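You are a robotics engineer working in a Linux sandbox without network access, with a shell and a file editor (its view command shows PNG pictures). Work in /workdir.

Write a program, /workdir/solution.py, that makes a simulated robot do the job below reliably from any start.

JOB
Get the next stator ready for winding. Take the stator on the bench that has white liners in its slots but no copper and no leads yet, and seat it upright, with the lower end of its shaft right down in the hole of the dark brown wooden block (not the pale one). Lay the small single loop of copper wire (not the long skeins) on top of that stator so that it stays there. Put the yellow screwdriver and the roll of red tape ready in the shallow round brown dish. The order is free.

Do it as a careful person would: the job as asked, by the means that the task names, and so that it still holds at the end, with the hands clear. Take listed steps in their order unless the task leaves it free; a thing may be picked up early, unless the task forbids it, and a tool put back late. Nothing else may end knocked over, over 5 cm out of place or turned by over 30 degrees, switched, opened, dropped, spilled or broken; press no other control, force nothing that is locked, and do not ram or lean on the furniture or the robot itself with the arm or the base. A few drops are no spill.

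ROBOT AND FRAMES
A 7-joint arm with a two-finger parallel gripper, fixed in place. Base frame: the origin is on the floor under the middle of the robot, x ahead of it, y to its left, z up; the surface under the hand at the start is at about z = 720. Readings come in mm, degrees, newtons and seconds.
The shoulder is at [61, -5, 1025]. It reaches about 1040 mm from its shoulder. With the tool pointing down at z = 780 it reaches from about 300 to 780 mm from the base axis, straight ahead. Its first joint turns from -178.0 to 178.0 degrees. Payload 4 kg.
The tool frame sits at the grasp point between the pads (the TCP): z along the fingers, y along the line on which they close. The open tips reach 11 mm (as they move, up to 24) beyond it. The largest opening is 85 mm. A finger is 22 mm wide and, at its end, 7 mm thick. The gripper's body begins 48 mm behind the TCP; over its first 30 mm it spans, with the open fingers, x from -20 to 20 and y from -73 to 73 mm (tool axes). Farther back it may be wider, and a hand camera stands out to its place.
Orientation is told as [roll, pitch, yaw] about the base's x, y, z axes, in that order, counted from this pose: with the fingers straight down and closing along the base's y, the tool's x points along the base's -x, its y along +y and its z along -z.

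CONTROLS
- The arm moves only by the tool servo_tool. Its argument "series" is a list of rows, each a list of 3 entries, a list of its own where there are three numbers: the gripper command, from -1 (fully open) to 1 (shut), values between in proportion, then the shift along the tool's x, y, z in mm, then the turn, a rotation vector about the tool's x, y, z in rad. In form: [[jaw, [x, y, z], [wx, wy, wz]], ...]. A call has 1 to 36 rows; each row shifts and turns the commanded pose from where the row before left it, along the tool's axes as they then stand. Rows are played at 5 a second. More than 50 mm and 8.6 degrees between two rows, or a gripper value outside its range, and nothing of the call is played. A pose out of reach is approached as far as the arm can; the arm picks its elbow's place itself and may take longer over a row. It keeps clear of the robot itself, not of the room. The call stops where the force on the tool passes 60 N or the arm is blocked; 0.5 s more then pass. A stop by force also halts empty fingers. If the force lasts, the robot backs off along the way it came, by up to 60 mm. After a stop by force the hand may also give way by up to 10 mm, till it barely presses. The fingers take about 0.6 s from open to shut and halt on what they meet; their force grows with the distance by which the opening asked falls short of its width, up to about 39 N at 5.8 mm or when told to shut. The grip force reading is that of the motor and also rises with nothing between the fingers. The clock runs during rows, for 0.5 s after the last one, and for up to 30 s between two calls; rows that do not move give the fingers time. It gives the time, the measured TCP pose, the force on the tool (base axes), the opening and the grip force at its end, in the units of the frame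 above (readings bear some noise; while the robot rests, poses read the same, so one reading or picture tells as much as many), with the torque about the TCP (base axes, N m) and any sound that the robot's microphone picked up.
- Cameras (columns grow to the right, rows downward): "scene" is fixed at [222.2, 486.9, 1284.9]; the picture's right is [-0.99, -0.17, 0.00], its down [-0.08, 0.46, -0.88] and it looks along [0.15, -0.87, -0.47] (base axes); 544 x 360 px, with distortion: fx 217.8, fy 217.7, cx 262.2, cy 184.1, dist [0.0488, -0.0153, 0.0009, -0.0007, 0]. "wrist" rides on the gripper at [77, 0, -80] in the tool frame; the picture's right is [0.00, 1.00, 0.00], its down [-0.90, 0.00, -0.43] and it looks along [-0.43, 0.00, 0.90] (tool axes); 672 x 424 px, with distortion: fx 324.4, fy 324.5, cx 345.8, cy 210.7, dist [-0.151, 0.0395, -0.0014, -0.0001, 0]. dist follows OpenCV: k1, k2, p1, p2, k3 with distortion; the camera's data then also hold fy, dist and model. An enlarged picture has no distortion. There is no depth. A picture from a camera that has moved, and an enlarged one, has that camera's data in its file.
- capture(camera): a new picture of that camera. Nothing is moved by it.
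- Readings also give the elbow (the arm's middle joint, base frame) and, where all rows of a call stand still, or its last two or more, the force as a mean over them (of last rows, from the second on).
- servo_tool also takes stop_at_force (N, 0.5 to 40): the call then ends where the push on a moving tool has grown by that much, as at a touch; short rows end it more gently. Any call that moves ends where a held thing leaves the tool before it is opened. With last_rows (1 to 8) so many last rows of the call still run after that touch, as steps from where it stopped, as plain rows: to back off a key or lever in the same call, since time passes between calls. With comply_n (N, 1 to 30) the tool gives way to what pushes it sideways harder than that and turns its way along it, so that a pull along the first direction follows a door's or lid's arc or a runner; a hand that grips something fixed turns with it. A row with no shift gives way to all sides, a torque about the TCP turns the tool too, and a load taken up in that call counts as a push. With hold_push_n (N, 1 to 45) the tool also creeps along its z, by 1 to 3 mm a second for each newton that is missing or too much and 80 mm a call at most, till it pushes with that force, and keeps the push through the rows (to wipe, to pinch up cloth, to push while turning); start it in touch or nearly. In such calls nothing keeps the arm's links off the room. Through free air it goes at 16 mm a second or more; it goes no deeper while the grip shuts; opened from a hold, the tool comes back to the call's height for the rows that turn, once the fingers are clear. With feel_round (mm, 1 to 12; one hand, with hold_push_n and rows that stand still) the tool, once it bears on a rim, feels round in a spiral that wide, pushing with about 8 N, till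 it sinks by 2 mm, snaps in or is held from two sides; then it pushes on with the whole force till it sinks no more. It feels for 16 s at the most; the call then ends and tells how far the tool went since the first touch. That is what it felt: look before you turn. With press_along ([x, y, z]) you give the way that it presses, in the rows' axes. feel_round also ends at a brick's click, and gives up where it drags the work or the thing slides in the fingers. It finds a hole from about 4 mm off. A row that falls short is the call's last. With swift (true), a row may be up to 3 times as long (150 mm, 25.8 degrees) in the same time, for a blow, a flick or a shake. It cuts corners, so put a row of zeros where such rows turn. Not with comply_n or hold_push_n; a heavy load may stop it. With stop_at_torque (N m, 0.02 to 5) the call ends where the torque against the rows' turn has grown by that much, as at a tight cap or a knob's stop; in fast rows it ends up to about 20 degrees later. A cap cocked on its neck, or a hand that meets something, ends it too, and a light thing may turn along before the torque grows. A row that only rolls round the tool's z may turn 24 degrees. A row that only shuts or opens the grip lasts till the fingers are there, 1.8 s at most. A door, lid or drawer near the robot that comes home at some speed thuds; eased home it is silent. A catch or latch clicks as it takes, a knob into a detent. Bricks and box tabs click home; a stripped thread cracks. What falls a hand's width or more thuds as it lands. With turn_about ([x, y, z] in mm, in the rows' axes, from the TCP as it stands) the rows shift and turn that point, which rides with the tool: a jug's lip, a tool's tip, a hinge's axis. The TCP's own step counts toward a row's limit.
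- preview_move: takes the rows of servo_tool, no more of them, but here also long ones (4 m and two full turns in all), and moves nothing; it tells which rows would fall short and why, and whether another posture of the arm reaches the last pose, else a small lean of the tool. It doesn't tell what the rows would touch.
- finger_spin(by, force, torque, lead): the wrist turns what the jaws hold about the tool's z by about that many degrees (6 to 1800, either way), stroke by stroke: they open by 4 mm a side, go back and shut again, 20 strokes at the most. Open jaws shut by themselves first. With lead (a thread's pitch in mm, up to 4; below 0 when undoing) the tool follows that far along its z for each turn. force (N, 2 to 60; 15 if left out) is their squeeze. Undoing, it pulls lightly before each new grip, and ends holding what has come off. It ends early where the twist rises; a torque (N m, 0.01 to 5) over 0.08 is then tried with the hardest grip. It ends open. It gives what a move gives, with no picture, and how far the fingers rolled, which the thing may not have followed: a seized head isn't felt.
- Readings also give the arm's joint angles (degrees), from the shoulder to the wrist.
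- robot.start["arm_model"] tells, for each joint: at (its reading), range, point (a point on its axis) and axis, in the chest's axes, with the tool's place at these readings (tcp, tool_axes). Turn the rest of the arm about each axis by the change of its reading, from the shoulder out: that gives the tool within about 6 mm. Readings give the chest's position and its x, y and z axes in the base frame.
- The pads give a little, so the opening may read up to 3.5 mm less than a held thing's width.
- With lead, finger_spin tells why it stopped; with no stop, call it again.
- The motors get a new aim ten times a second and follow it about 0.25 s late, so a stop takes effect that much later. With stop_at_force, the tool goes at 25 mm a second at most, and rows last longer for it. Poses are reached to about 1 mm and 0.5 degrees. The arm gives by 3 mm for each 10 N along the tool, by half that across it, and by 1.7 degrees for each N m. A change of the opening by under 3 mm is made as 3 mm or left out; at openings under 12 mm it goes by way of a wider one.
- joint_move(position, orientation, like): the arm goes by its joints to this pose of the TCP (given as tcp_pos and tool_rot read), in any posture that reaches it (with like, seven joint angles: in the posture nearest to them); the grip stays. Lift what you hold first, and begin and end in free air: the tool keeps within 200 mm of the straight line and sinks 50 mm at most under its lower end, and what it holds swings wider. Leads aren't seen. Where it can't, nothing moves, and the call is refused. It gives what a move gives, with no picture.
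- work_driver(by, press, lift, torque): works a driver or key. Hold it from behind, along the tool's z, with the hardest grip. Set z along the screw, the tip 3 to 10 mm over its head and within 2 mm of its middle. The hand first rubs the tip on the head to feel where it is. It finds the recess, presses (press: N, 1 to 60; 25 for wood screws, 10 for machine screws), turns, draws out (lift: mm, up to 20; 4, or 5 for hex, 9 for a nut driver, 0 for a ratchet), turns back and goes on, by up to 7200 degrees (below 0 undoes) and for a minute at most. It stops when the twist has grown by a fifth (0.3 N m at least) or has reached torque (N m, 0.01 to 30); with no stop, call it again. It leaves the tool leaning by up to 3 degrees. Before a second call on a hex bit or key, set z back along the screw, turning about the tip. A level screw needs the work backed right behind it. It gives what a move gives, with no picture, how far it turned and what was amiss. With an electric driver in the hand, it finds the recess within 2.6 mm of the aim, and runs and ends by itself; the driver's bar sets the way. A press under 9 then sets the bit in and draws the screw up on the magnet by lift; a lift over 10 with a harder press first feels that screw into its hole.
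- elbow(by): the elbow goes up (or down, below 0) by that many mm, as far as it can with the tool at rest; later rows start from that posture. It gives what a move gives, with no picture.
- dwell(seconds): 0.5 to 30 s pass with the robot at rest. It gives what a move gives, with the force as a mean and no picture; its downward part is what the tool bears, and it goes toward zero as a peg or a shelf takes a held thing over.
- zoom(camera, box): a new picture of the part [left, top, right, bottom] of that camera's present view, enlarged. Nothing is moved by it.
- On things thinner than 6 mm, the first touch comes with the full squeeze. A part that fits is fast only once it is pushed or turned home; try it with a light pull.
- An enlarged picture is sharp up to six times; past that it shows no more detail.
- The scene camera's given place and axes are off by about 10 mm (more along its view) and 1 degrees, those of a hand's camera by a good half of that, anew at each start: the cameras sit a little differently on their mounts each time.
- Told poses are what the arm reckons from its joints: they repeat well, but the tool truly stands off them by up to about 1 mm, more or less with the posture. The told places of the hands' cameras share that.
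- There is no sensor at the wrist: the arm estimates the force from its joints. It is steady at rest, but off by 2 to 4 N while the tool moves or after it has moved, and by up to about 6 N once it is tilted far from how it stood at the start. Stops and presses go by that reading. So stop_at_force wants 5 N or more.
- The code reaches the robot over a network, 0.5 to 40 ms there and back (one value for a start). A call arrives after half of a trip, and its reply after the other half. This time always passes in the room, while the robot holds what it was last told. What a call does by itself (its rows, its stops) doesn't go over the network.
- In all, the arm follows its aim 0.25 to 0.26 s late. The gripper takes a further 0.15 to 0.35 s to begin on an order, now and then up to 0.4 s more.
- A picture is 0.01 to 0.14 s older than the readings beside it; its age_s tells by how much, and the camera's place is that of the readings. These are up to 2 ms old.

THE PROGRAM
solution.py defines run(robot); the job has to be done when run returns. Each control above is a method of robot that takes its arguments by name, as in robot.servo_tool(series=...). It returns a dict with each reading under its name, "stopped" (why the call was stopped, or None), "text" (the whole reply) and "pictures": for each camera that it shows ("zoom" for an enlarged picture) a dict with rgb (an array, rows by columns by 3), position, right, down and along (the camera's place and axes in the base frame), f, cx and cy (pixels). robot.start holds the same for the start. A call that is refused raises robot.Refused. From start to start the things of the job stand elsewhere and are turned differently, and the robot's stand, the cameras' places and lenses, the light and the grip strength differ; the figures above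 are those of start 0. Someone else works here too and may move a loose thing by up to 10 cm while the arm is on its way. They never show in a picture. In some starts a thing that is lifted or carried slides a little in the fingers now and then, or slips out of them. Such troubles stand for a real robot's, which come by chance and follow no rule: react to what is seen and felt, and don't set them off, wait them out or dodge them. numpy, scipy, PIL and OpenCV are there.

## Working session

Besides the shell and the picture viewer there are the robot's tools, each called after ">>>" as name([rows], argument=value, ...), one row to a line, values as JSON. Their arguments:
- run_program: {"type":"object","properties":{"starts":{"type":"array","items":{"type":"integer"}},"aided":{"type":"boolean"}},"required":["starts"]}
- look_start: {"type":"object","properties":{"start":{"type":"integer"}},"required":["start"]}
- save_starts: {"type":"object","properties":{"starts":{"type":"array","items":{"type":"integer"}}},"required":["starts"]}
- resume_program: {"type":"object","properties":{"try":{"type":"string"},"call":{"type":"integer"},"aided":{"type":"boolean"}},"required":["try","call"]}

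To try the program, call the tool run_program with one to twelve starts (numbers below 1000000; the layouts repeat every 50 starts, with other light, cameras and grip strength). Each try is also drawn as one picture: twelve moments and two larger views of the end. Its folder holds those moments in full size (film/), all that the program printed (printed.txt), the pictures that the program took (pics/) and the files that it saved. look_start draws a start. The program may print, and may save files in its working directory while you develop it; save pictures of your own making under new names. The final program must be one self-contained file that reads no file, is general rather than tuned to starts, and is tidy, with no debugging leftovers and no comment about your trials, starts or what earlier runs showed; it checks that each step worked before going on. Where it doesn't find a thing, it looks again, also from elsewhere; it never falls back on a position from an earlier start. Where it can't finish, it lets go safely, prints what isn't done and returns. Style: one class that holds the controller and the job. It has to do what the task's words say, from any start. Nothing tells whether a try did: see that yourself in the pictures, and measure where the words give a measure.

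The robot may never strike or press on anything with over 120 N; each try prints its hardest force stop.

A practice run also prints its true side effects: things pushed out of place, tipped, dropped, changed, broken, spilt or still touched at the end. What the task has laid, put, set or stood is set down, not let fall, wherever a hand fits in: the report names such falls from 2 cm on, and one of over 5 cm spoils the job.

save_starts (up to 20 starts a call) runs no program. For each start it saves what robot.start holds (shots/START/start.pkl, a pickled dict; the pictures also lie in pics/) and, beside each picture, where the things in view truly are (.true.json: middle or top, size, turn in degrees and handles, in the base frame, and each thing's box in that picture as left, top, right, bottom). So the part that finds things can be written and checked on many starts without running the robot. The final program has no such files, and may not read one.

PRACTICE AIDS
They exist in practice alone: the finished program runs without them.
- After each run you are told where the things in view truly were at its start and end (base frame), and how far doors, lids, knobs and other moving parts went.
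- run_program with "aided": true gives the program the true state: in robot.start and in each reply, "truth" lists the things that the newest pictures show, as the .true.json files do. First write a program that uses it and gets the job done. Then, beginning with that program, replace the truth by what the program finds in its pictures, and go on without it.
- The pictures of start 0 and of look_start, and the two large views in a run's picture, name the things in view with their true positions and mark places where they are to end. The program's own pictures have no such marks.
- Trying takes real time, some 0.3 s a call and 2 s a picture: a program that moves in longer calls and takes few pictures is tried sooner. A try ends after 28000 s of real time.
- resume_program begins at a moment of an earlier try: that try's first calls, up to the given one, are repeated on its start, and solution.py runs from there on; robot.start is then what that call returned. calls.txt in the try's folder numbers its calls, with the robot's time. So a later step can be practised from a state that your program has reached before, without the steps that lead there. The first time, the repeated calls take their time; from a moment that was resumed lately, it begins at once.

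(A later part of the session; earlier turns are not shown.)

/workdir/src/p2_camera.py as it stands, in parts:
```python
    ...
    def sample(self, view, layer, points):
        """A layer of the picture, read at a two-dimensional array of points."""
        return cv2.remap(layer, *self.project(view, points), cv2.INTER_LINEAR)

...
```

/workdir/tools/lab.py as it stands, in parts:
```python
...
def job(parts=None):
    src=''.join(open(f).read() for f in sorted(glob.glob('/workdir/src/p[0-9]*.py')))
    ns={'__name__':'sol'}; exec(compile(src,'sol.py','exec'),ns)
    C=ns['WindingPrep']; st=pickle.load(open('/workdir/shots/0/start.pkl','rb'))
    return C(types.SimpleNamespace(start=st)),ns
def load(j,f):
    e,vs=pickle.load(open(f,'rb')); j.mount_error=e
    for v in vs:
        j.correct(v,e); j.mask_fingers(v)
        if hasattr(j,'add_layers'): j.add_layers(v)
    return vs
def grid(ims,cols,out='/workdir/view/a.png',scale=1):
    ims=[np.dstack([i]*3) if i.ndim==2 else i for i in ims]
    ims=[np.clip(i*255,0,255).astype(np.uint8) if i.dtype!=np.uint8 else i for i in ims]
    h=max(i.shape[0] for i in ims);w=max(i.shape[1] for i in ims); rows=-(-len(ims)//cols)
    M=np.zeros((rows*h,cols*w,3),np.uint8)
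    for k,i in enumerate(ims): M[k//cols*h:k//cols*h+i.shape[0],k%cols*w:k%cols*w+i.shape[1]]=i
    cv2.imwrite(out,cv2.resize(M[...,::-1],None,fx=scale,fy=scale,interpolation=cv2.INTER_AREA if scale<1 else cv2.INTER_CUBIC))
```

View /workdir/view/a.png

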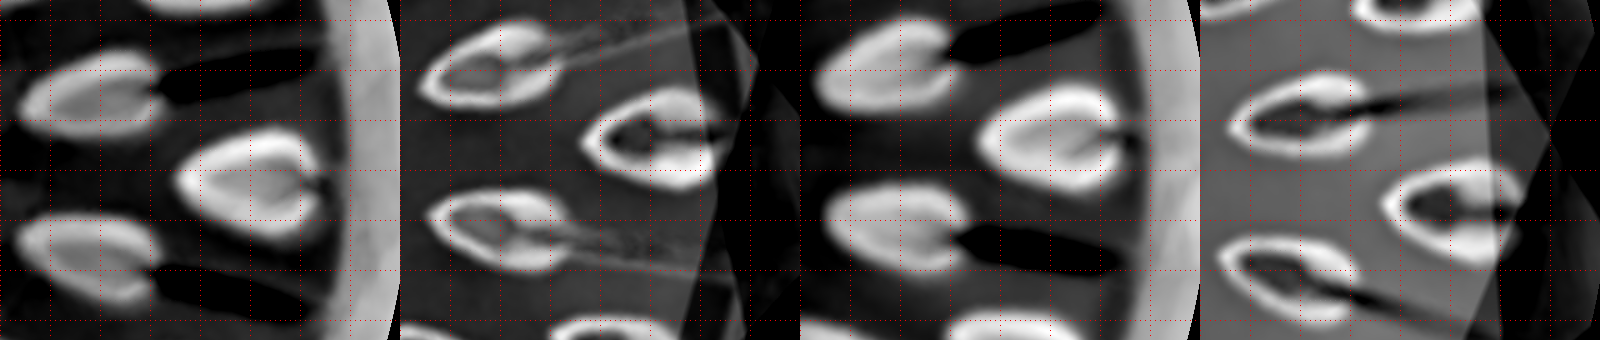

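```bash
cd /workdir; ls; ls src tools runs; cat src/p0_head.py src/p1_motion.py src/p2_camera.py
```

```text
pics
runs
shots
solution.py
src
start0
tools
view
runs:
002_start1
004_start0
005_start0
006_start0
007_start0
008_start0
009_start0
010_start1
010_start13
010_start3
010_start5
010_start6
010_start9

src:
collect.py
p0_head.py
p1_motion.py
p2_camera.py

tools:
base.py
cal.py
kin.py
lab.py
mont.py
ov.py
summ.py
"""Get a lined stator ready for winding.

The stator is seated in the dark block, the copper loop is laid on it round its shaft,
and the tape and the screwdriver go into the dish. Lengths are in mm, in the base frame.
"""
from types import SimpleNamespace

import cv2
import numpy as np
from scipy.optimize import least_squares
from scipy.spatial.transform import Rotation

UP = np.array([0.0, 0.0, 1.0])
TOOL_AT_ZERO = np.diag([-1.0, 1.0, -1.0])


class WindingPrep:
    """The arm's controller, its sight and the job."""

    def __init__(self, robot):
        self.robot = robot
        self.jaw = -1.0
        self.mount_error = np.zeros(6)
        self.bench = 720.0
        self.random = np.random.default_rng(0)
        self.read(robot.start)
        lens = robot.start["pictures"]["wrist"]
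        self.lens_place = self.rot.T @ (np.array(lens["position"]) - self.pos)
        self.lens_along = self.rot.T @ np.array(lens["along"])

    # ------------------------------------------------------------------ geometry

    @staticmethod
    def unit(v):
        v = np.asarray(v, float)
        return v / np.linalg.norm(v, axis=-1, keepdims=True)

    @staticmethod
    def level(angle):
        """The level unit vector with this bearing (rad)."""
        return np.stack([np.cos(angle), np.sin(angle), np.zeros_like(angle)], -1)

    @staticmethod
    def bearing(v):
        return np.arctan2(v[1], v[0])

    @staticmethod
    def wrap(angle):
        return (angle + np.pi) % (2 * np.pi) - np.pi

    @classmethod
    def axes(cls, z, x):
        """A frame with this z axis and its x axis as near to x as can be."""
        z = cls.unit(z)
        x = cls.unit(x - z * (z @ x))
        return np.column_stack([x, np.cross(z, x), z])

    @classmethod
    def swing(cls, a, b):
        """The shortest rotation that takes direction a to direction b."""
        normal = np.cross(cls.unit(a), cls.unit(b))
        size = np.linalg.norm(normal)
        angle = np.arctan2(size, cls.unit(a) @ cls.unit(b))
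        return Rotation.from_rotvec(normal * angle / max(size, 1e-9))

    @staticmethod
    def tip_reach(opening):
        """How far the fingertips stand beyond the TCP at this opening."""
        return np.interp(opening, [0, 15, 30, 40, 50, 62, 75, 85],
                         [24.0, 24.3, 23.6, 22.6, 21.0, 18.5, 14.8, 11.0])

    # ------------------------------------------------------------------ motion

    def read(self, reply):
        self.reply = reply
        self.pos = np.array(reply["tcp_pos"], float)
        turn = Rotation.from_euler("xyz", reply["tool_rot"], degrees=True)
        self.rot = turn.as_matrix() @ TOOL_AT_ZERO
        self.opening = reply["opening"]
        return reply

    def lean_and_roll(self, pos, rot, near):
        """Split a pose into the tool's lean from upright and the roll of the last joint."""
        lean = self.swing(-UP, rot[:, 2])
        roll = self.bearing(lean.inv().apply(rot[:, 0])) - self.bearing(pos)
        return lean.as_rotvec(), near + self.wrap(roll - near)

    def rows_to(self, pos, rot, step, turn):
        """Rows along a straight line, rolling the way round that the last joint allows."""
        joint = np.radians(self.reply["joint angles"][6])
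        lean0, roll0 = self.lean_and_roll(self.pos, self.rot, joint)
        lean1, roll1 = self.lean_and_roll(pos, rot, np.clip(roll0, -0.25, 0.25))
        heading0, heading1 = roll0 + self.bearing(self.pos), roll1 + self.bearing(pos)
        angle = np.hypot(np.linalg.norm(lean1 - lean0), heading1 - heading0)
        count = int(np.ceil(max(np.linalg.norm(pos - self.pos) / step,
                                np.degrees(angle) / turn, 1)))
        rows, last = [], self.rot
        for share in np.arange(1, count + 1) / count:
            upright = self.axes(-UP, self.level(heading0 + share * (heading1 - heading0)))
            now = Rotation.from_rotvec(lean0 + share * (lean1 - lean0)).as_matrix() @ upright
            rows.append([self.jaw, (last.T @ (pos - self.pos) / count).tolist(),
                         Rotation.from_matrix(last.T @ now).as_rotvec().tolist()])
            last = now
        return rows

    def move(self, pos, rot=None, step=45.0, turn=7.0, touch=None):
        """Go straight to a pose. Gives the reason where the robot stopped short, else None."""
        rot = self.rot if rot is None else rot
        rows = self.rows_to(np.asarray(pos, float), rot, step, turn)
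        if touch is None:
            rows.append([self.jaw, [0, 0, 0], [0, 0, 0]])
        options = {} if touch is None else {"stop_at_force": touch}
        for first in range(0, len(rows), 36):
            reply = self.read(self.robot.servo_tool(series=rows[first:first + 36], **options))
            if reply["stopped"]:
                return reply["stopped"]
        return None

    def grip(self, opening):
        self.jaw = float(np.clip(1 - opening / 42.5, -1, 1))
        self.read(self.robot.servo_tool(series=[[self.jaw, [0, 0, 0], [0, 0, 0]]] * 2))

    def viewpoint(self, target, distance, heading, slant=0.0):
        """The pose whose camera looks at target, slanting from upright towards the fingers."""
        side = self.level(heading)
        lean = np.arcsin(-self.lens_along[0]) - np.radians(slant)
        rot = self.axes(-UP * np.cos(lean) + side * np.sin(lean), side)
        return target - rot @ (self.lens_place + distance * self.lens_along), rot

    # ------------------------------------------------------------------ the hand's camera

    def look(self):
        return self.view_of(self.robot.capture(camera="wrist")["pictures"]["wrist"])

    def view_of(self, picture):
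        """A picture with its camera and the mask of what the fingers leave free."""
        left, _, right = np.linalg.svd(np.column_stack([picture[k] for k in ("right", "down", "along")]))
        view = SimpleNamespace(
            rgb=np.asarray(picture["rgb"]), told_place=np.array(picture["position"], float),
            told_axes=left @ right, dist=np.array(picture["dist"], float),
            matrix=np.array([[picture["f"], 0, picture["cx"]],
                             [0, picture["fy"], picture["cy"]], [0, 0, 1.0]]),
            pos=self.pos, rot=self.rot, opening=self.opening)
        self.correct(view, self.mount_error)
        self.mask_fingers(view)
        return view

    @staticmethod
    def correct(view, error):
        view.place = view.told_place + view.told_axes @ error[:3]
        view.axes = view.told_axes @ Rotation.from_rotvec(error[3:], degrees=True).as_matrix()

    def mask_fingers(self, view):
        height, width = view.rgb.shape[:2]
        pixels = np.dstack(np.meshgrid(np.arange(1.5, width, 4), np.arange(1.5, height, 4)))
        rays = self.rays(view, pixels) @ view.axes.T @ view.rot
        eye = view.rot.T @ (view.place - view.pos)
        hidden = np.zeros(pixels.shape[:2], bool)
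        for face in (19.0, 12.0, 4.0, -4.0, -12.0):
            reach = (face - eye[0]) / np.minimum(rays[..., 0], -1e-6)
            back = self.tip_reach(view.opening) - eye[2] - reach * rays[..., 2]
            out = np.abs(eye[1] + reach * rays[..., 1]) - view.opening / 2
            thick = np.interp(back, [0, 10, 28, 40], [9, 15, 19, 70])
            inner = np.interp(back, [40, 75], [-2, -25])
            hidden |= (back > (-2 if face < 15 else 42)) & (out > inner) & (out < thick)
        view.free = cv2.resize((~hidden).astype(np.float32), (width, height))

    def rays(self, view, pixels):
        """Unit rays through these pixels, in the camera's axes."""
        flat = cv2.undistortPointsIter(np.reshape(pixels, (-1, 1, 2)).astype(float), view.matrix,
                                       view.dist, None, None, (cv2.TERM_CRITERIA_COUNT, 20, 0))
        rays = self.unit(np.column_stack([flat[:, 0], np.ones(len(flat))]))
        return rays.reshape(np.shape(pixels)[:-1] + (3,))

    @staticmethod
    def project(view, points):
        """Columns and rows at which these points show; far outside for those that don't."""
        local = (points - view.place).astype(np.float32) @ view.axes.astype(np.float32)
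        depth = np.maximum(local[..., 2], 1.0)
        x, y = local[..., 0] / depth, local[..., 1] / depth
        k1, k2, p1, p2, k3 = view.dist.astype(np.float32)
        r2 = x * x + y * y
        outside = r2 > 2.2
        r2 = np.minimum(r2, 2.2)
        gain = 1 + r2 * (k1 + r2 * (k2 + r2 * k3))
        (fx, _, cx), (_, fy, cy) = view.matrix[:2].astype(np.float32)
        column = fx * (x * gain + 2 * p1 * x * y + p2 * (r2 + 2 * x * x)) + cx
        row = fy * (y * gain + p1 * (r2 + 2 * y * y) + 2 * p2 * x * y) + cy
        return np.where(outside, np.float32(-99), column), row

    def sample(self, view, layer, points):
        """A layer of the picture, read at a two-dimensional array of points."""
        return cv2.remap(layer, *self.project(view, points), cv2.INTER_LINEAR)

    def calibrate(self, views):
        """Find how the camera truly sits on the hand, from features that the views share."""
        sift, matcher, features, pairs = cv2.SIFT_create(1500, 3, 0.012), cv2.BFMatcher(), [], []
        for view in views:
            grey = cv2.cvtColor(view.rgb, cv2.COLOR_RGB2GRAY)
            free = cv2.erode((view.free > 0.5).astype(np.uint8), np.ones((25, 25), np.uint8))
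            points, codes = sift.detectAndCompute(grey, free)
            if len(points) < 10:
                continue
            rays = self.rays(view, np.array([p.pt for p in points]) - 0.25)
            for other, other_rays, other_codes in features:
                good = np.array([(a.queryIdx, a.trainIdx)
                                 for a, b in matcher.knnMatch(codes, other_codes, k=2)
                                 if a.distance < 0.78 * b.distance]).reshape(-1, 2).astype(int)
                pairs.append((view, other, rays[good[:, 0]], other_rays[good[:, 1]]))
            features.append((view, rays, codes))

        def misses(error):
            for view in views:
                self.correct(view, error)
            found = []
            for view, other, rays, other_rays in pairs:
                a, b = rays @ view.axes.T, other_rays @ other.axes.T
                line = self.unit(other.place - view.place)
                spread = np.sqrt(2 - (a @ line) ** 2 - (b @ line) ** 2)
                found.append(view.matrix[0, 0] * (np.cross(a, b) @ line) / spread)
            return np.concatenate(found)

        error = np.zeros(6)
        for limit in (20.0, 5.0, 1.5):
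            keep = np.abs(misses(error)) < limit
            fit = least_squares(lambda e: np.r_[misses(e)[keep], e / [12, 12, 12, 2, 2, 2]],
                                error, loss="soft_l1", f_scale=limit / 4)
            error = fit.x
        misses(error)
        self.mount_error = error
        for view in views:
            self.mask_fingers(view)
        self.dev_cal = (keep.sum(), np.sqrt(np.diag(np.linalg.inv(fit.jac.T @ fit.jac))) * 0.4, pairs)
        return keep.sum()
```

```bash
cd /workdir; cat src/collect.py tools/lab.py; cat tools/kin.py; ls shots | head -3; ls shots/1 shots/1/pics; cat shots/1/pics/*wrist*.true.json | head -60
```

```text
import pickle
def run(robot):
    j=WindingPrep(robot); T={}; out=[]
    def note(r):
        for t in r.get('truth') or []: T[t['name']]=t
    note(robot.start)
    def shot(label):
        r=robot.capture(camera='wrist'); note(r)
        v=j.view_of(r['pictures']['wrist']); v.label=label; v.truth=dict(T); out.append(v); return v
    def go(p,R,**k):
        s=j.move(p,R,**k)
        if s or np.linalg.norm(j.pos-p)>4: print('MOVE',p.round(),j.pos,s,j.reply['joint angles'])
    v=j.view_of(robot.start['pictures']['wrist']); v.label='s'; v.truth=dict(T); out.append(v)
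    sg=np.sign(robot.start['joint angles'][6])
    for tgt,d,h,sl in [((600,-60),420,sg*120,25),((430,-430),420,-45+sg*30,10),((420,-40),420,0,10),((700,-120),400,-70,-5),((800,30),360,0,-15),((680,40),340,70,20)]:
        go(*j.viewpoint(np.array([*tgt,720.]),d,np.radians(h),sl)); shot('s'); print(j.reply['joint angles'])
    j.calibrate(out); print('cal',j.mount_error.round(2),j.dev_cal[0],j.dev_cal[1].round(2))
    c=lambda n: np.array(T[n].get('centre',T[n].get('top')),float)
    a=np.array([0.122,-0.302,0.9455]); B=c('lined stator')-57*a
    e=j.level(np.radians(-12)); e=j.unit(e-a*(a@e)); be=np.radians(50)
    R=j.axes(-np.cos(be)*a+np.sin(be)*e,a); G=B+88*a
    go(*j.viewpoint(B+40*a,250,0.,-15)); shot('stator')
    go(G+85*a,R); shot('stator')
    go(np.array([700,j.pos[1],940.]),j.axes(-UP,j.level(-1.5)))
    go(c('small copper coil')+[0,0,110],j.axes(-UP,j.level(np.pi))); shot('coil')
    go(c('taped screwdriver')+[-30,-12,110],j.axes(-UP,j.level(np.radians(201)))); shot('driver')
    go(j.pos+[-100,0,100],j.rot)
    go(*j.viewpoint(c('dark varnishing stand bore')+[0,0,20],230,1.5,10)); shot('block')
    go(*j.viewpoint(c('ceiling fan cover'),300,j.bearing(c('ceiling fan cover')),15)); shot('dish')
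    go(c('insulating tape')+[0,0,110],j.axes(-UP,j.level(j.bearing(c('insulating tape'))))); shot('tape')
    for v in out: del v.free
    pickle.dump((j.mount_error,out),open('views.pkl','wb'))
import sys,pickle,glob,time,types
import numpy as np,cv2
def job(parts=None):
    src=''.join(open(f).read() for f in sorted(glob.glob('/workdir/src/p[0-9]*.py')))
    ns={'__name__':'sol'}; exec(compile(src,'sol.py','exec'),ns)
    C=ns['WindingPrep']; st=pickle.load(open('/workdir/shots/0/start.pkl','rb'))
    return C(types.SimpleNamespace(start=st)),ns
def load(j,f):
    e,vs=pickle.load(open(f,'rb')); j.mount_error=e
    for v in vs:
        j.correct(v,e); j.mask_fingers(v)
        if hasattr(j,'add_layers'): j.add_layers(v)
    return vs
def grid(ims,cols,out='/workdir/view/a.png',scale=1):
    ims=[np.dstack([i]*3) if i.ndim==2 else i for i in ims]
    ims=[np.clip(i*255,0,255).astype(np.uint8) if i.dtype!=np.uint8 else i for i in ims]
    h=max(i.shape[0] for i in ims);w=max(i.shape[1] for i in ims); rows=-(-len(ims)//cols)
    M=np.zeros((rows*h,cols*w,3),np.uint8)
    for k,i in enumerate(ims): M[k//cols*h:k//cols*h+i.shape[0],k%cols*w:k%cols*w+i.shape[1]]=i
    cv2.imwrite(out,cv2.resize(M[...,::-1],None,fx=scale,fy=scale,interpolation=cv2.INTER_AREA if scale<1 else cv2.INTER_CUBIC))
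import numpy as np,pickle
from scipy.spatial.transform import Rotation as Rot
from scipy.optimize import least_squares
am=pickle.load(open('/workdir/shots/0/start.pkl','rb'))['arm_model']
CH=np.array([0,0,1024.8])
def fk(q):
    R=np.eye(3);t=np.zeros(3);pts=[];ax=[]
    for i in range(7):
        p=np.array(am['point'][i]);a=np.array(am['axis'][i])
        pts.append(R@p+t+CH);ax.append(R@a)
        Q=Rot.from_rotvec(a/np.linalg.norm(a)*np.radians(q[i]-am['at'][i])).as_matrix()
        t=R@(p-Q@p)+t;R=R@Q
    return R@np.array(am['tcp'])+t+CH,R@np.array(am['tool_axes']).T,np.array(pts),np.array(ax)
def tau(q,load):
    p,R,P,A=fk(q)
    def between(a,b,d): return a+(b-a)/np.linalg.norm(b-a)*d
    ms=[(1.1636,between(P[1],P[3],100)),(1.1636,between(P[1],P[3],328)),(.93,between(P[3],P[5],75)),(.678,between(P[3],P[5],272)),(.678,between(P[5],p,45)),(.5,between(P[5],p,135)),(1.1,between(P[5],p,215)),(load/9.81,p)]
    out=[]
    for j,k in((1,0),(2,1),(3,2),(5,4)):
        out.append(sum(m*9.81*np.cross((c-P[j])/1000,[0,0,-1])@A[j] for m,c in ms[k:]))
    return np.round(out,1)
def ik(p,R,q0,q3=None):
    def f(q):
        a,B,_,_=fk(q)
        return np.r_[a-p,Rot.from_matrix(B@R.T).as_rotvec()*300,(q[2]-(q0[2] if q3 is None else q3))*0.3]
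    o=least_squares(f,q0); return o.x,np.linalg.norm(o.fun[:6])
0
1
10
shots/1:
pics
start.pkl

shots/1/pics:
000_scene.json
000_scene.png
000_scene.true.json
000_wrist.json
000_wrist.png
000_wrist.true.json
{"time_s": 0.0, "things": [{"name": "taped screwdriver", "centre": [706.0, -168.0, 729.0], "size": [194.0, 19.0, 22.0], "yaw": 21.0, "tilt": 30, "foot_top_z": [712.0, 747.0], "box": [40, 241, 133, 338]}, {"name": "ceiling fan cover", "centre": [307.0, -127.0, 740.0], "size": [202.0, 202.0, 40.0], "yaw": 30.0, "tilt": 0, "foot_top_z": [720.0, 760.0], "box": [-4, -11, 85, 85]}, {"name": "insulating tape", "centre": [357.0, -460.0, 729.0], "size": [62.0, 62.0, 19.0], "yaw": 96.0, "tilt": 0, "foot_top_z": [720.0, 739.0]}, {"name": "lined stator", "centre": [909.0, 33.0, 776.0], "size": [123.0, 123.0, 114.0], "yaw": -81.0, "tilt": 19, "foot_top_z": [697.0, 855.0], "box": [207, 371, 279, 444]}, {"name": "dark varnishing stand bore", "top": [430.0, 80.0, 744.0], "size": [19.0, 19.0], "yaw": -90.0}, {"name": "small copper coil", "centre": [714.0, -34.0, 723.0], "corners": [[754.0, -39.0, 723.0], [751.0, -21.0, 723.0], [678.0, -20.0, 723.0], [686.0, -55.0, 723.0]], "top_z": 723.0, "box": [154, 277, 191, 313]}, {"name": "dark varnishing stand", "centre": [430.0, 80.0, 742.0], "size": [110.0, 110.0, 45.0], "yaw": -90.0, "tilt": 0, "foot_top_z": [720.0, 765.0], "box": [128, 31, 273, 156]}]}
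```

```bash
cd /workdir; cat > /tmp/v.py <<'E'
import sys; sys.path.insert(0,'tools')
from lab import *
j,ns=job()
vs=load(j,'runs/010_start%s/views.pkl'%sys.argv[1])
grid([v.rgb for v in vs[:12]],3,scale=0.9)
E
python3 /tmp/v.py 1
```

```text
(no output)
```

View /workdir/view/a.png

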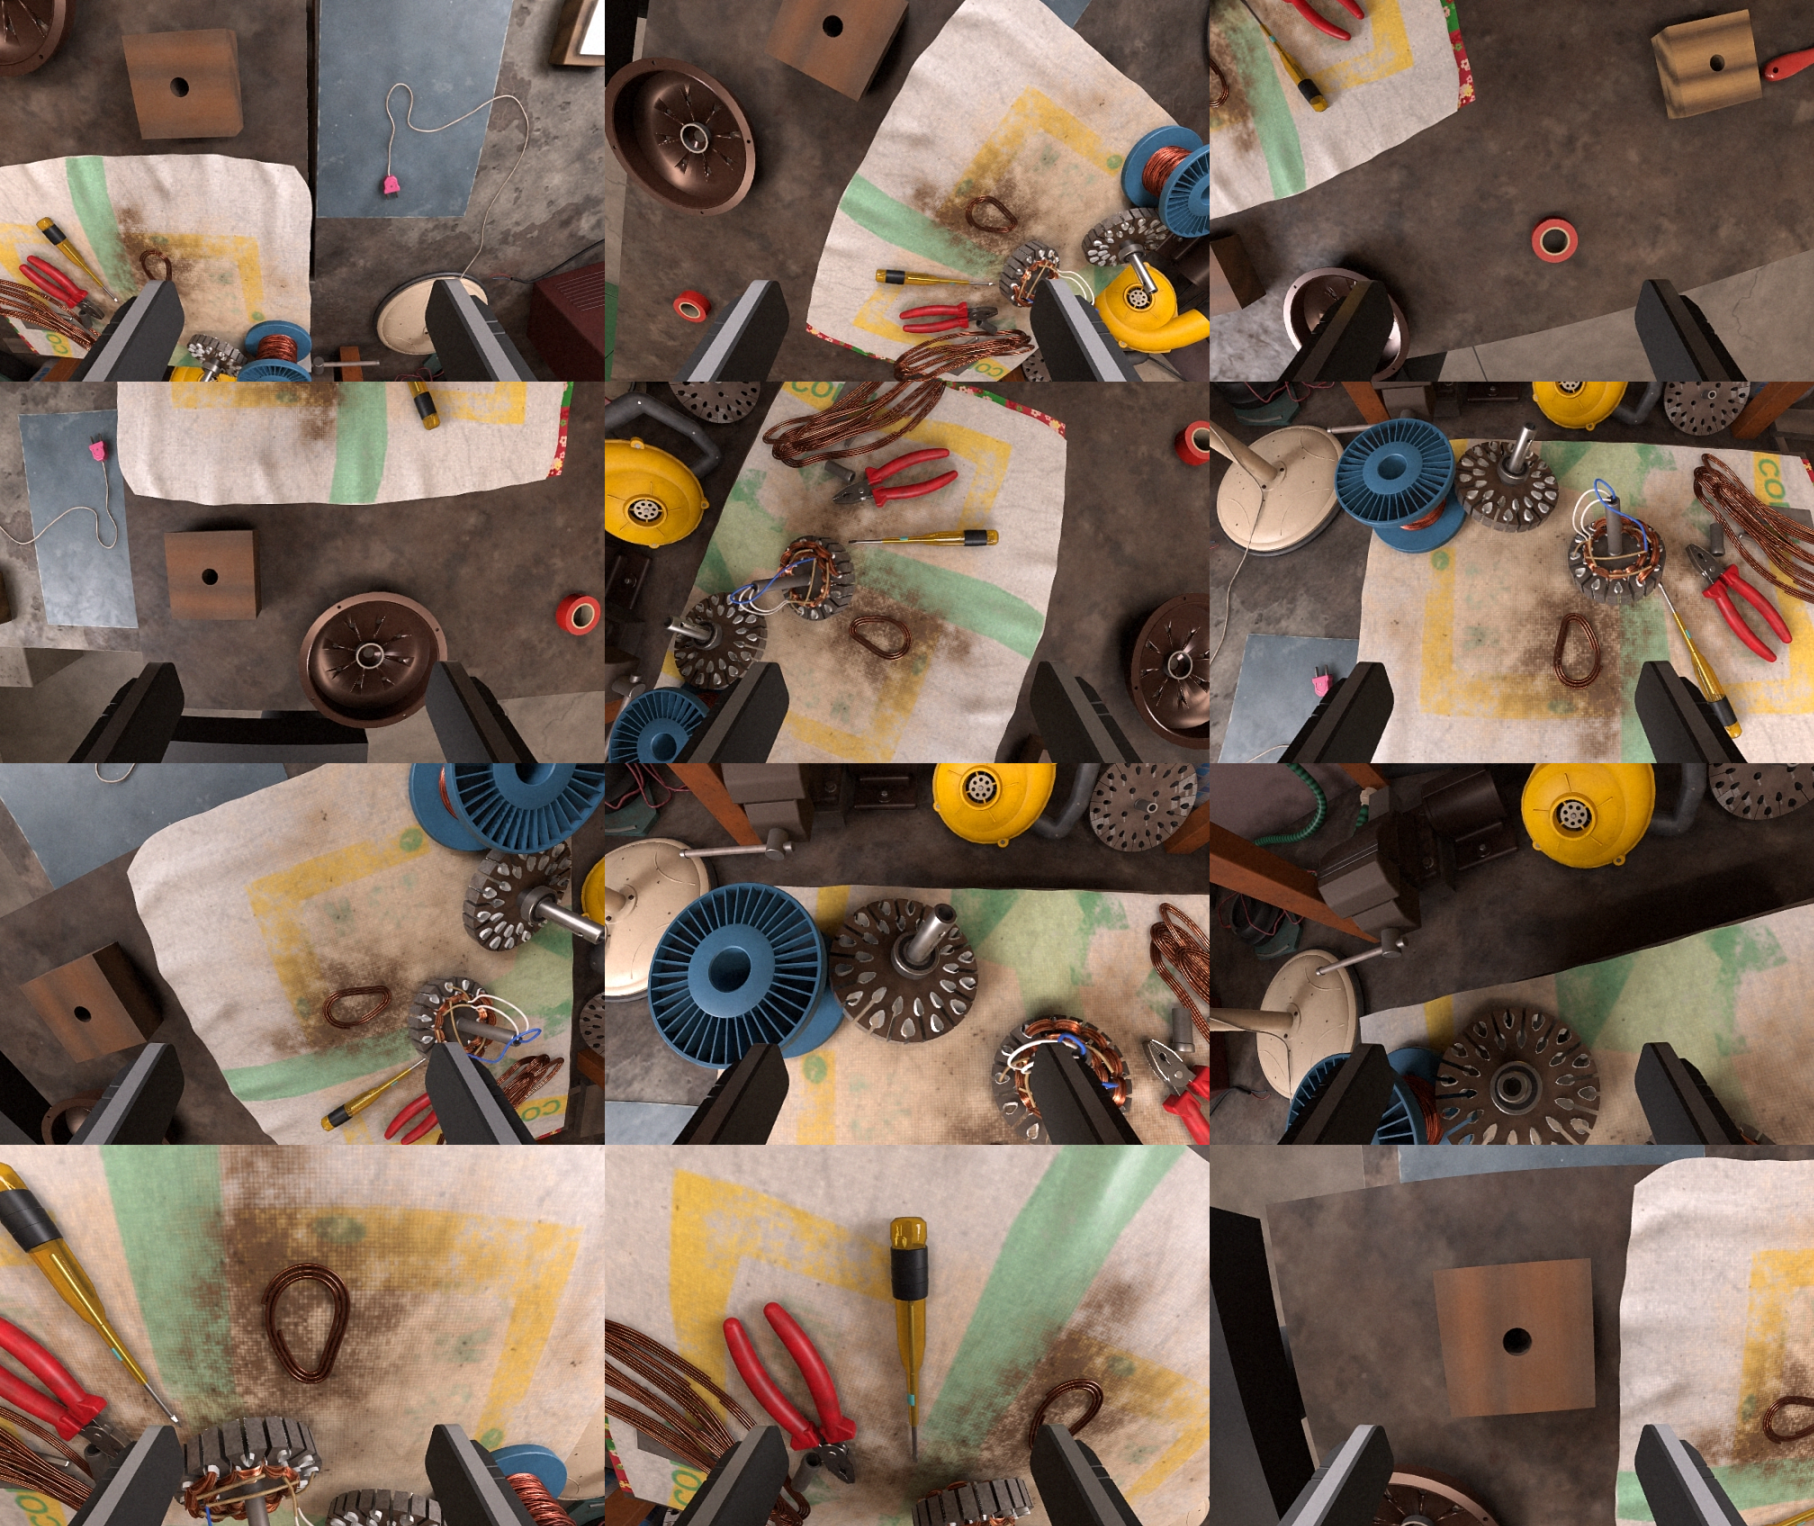

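```bash
cd /workdir; cat > /tmp/v.py <<'E'
import sys; sys.path.insert(0,'tools')
from lab import *
np.set_printoptions(precision=2,suppress=True,linewidth=150)
j,ns=job()
for s in (1,3,5,6,9,13):
    vs=load(j,'runs/010_start%s/views.pkl'%s)
    X,Y=np.meshgrid(np.arange(300,900,5.),np.arange(-600,200,5.)); P=np.dstack([X,Y,X*0+720])
    L=[(np.log(j.sample(v,cv2.blur(v.rgb.astype(np.float32),(5,5)),P)+4),j.sample(v,cv2.erode(v.free,np.ones((9,9))),P)>0.99) for v in vs]
    print(s)
    out=[]
    for k,(l,m) in enumerate(L):
        mm=m&L[1][1]&(L[1][0].max(-1)<5.3)
        if mm.sum()>100:
            d=np.median((l-L[1][0])[mm],0); out.append('%d: %.2f %.2f %.2f'%(k,d[1],d[0]-d[1],d[1]-d[2]))
    print(' | '.join(out))
E
python3 /tmp/v.py
```

```text
1
0: 0.01 0.01 0.01 | 1: 0.00 0.00 0.00 | 2: -0.01 -0.02 -0.02 | 3: 0.01 -0.00 -0.01 | 4: -0.04 -0.01 -0.01 | 5: 0.01 -0.01 -0.01 | 6: -0.11 0.00 -0.00 | 7: 0.09 -0.01 -0.02 | 8: -0.48 0.14 0.05 | 9: -0.01 -0.00 -0.00 | 10: -0.10 -0.01 -0.01 | 11: -0.03 0.00 0.01 | 12: -0.14 -0.00 -0.00 | 13: 0.06 -0.05 -0.06
3
0: -0.05 0.01 0.01 | 1: 0.00 0.00 0.00 | 2: 0.04 -0.01 -0.01 | 3: -0.03 -0.01 -0.01 | 4: 0.02 -0.01 -0.01 | 5: -0.05 -0.01 -0.01 | 6: -0.06 0.00 -0.00 | 7: -0.09 -0.02 -0.01 | 8: -0.67 0.17 0.07 | 9: -0.04 0.01 -0.00 | 10: -0.18 -0.01 -0.01 | 11: -0.12 0.01 0.01 | 12: 0.02 -0.02 -0.02 | 13: 0.08 -0.04 -0.04
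5
0: -0.02 0.01 0.01 | 1: 0.00 0.00 0.00 | 2: -0.01 -0.02 -0.01 | 3: -0.09 0.02 0.02 | 4: -0.01 -0.00 -0.01 | 5: 0.02 0.00 -0.02 | 6: 0.00 0.02 0.01 | 7: 0.19 -0.03 -0.02 | 8: -0.03 0.04 -0.03 | 9: 0.02 0.02 0.00 | 10: 0.02 0.00 -0.00 | 11: -0.19 0.04 0.05 | 12: -0.05 0.01 0.01 | 13: -0.09 -0.01 -0.01
6
0: -0.07 0.00 0.00 | 1: 0.00 0.00 0.00 | 2: 0.17 -0.01 -0.01 | 3: -0.16 0.02 0.02 | 4: 0.07 -0.00 -0.00 | 5: 0.14 -0.00 -0.00 | 6: -0.10 0.01 0.01 | 7: 0.12 0.00 0.00 | 8: -0.10 -0.02 -0.02 | 9: -0.07 0.01 0.02 | 10: -0.06 0.00 0.01 | 11: -0.28 0.05 0.06 | 12: -0.04 0.03 0.02 | 13: 0.10 -0.04 -0.04
9
0: -0.15 0.04 0.02 | 1: 0.00 0.00 0.00 | 2: -0.06 -0.00 -0.00 | 3: -0.02 0.00 0.01 | 4: 0.08 -0.01 -0.01 | 5: -0.02 -0.01 -0.02 | 6: -0.01 0.02 -0.02 | 7: 0.09 -0.02 -0.04 | 8: -0.17 0.19 0.00 | 9: -0.08 0.01 -0.01 | 10: -0.07 0.01 0.00 | 11: -0.05 0.01 0.02 | 12: -0.24 0.02 0.02 | 13: -0.26 0.03 -0.01
13
0: -0.02 0.01 0.00 | 1: 0.00 0.00 0.00 | 2: 0.15 -0.03 -0.02 | 3: -0.04 0.02 0.02 | 4: 0.04 -0.00 -0.00 | 5: 0.04 0.01 0.00 | 6: -0.11 0.02 0.02 | 7: 0.16 -0.01 0.00 | 8: -0.30 0.15 -0.00 | 9: -0.16 0.01 0.02 | 10: -0.09 0.00 0.00 | 11: -0.34 0.05 0.06 | 12: -0.04 0.02 0.02 | 13: -0.05 -0.01 -0.02
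```

```bash
cd /workdir; cat > /tmp/v2.py <<'E'
import sys; sys.path.insert(0,'tools')
from lab import *
j,ns=job()
ims=[]
for s in (3,5,6,9,13):
    vs=load(j,'runs/010_start%s/views.pkl'%s)
    ims+=[vs[k].rgb for k in (3,7,9,12)]
grid(ims,4,scale=0.7)
E
python3 /tmp/v2.py
```

```text
(no output)
```

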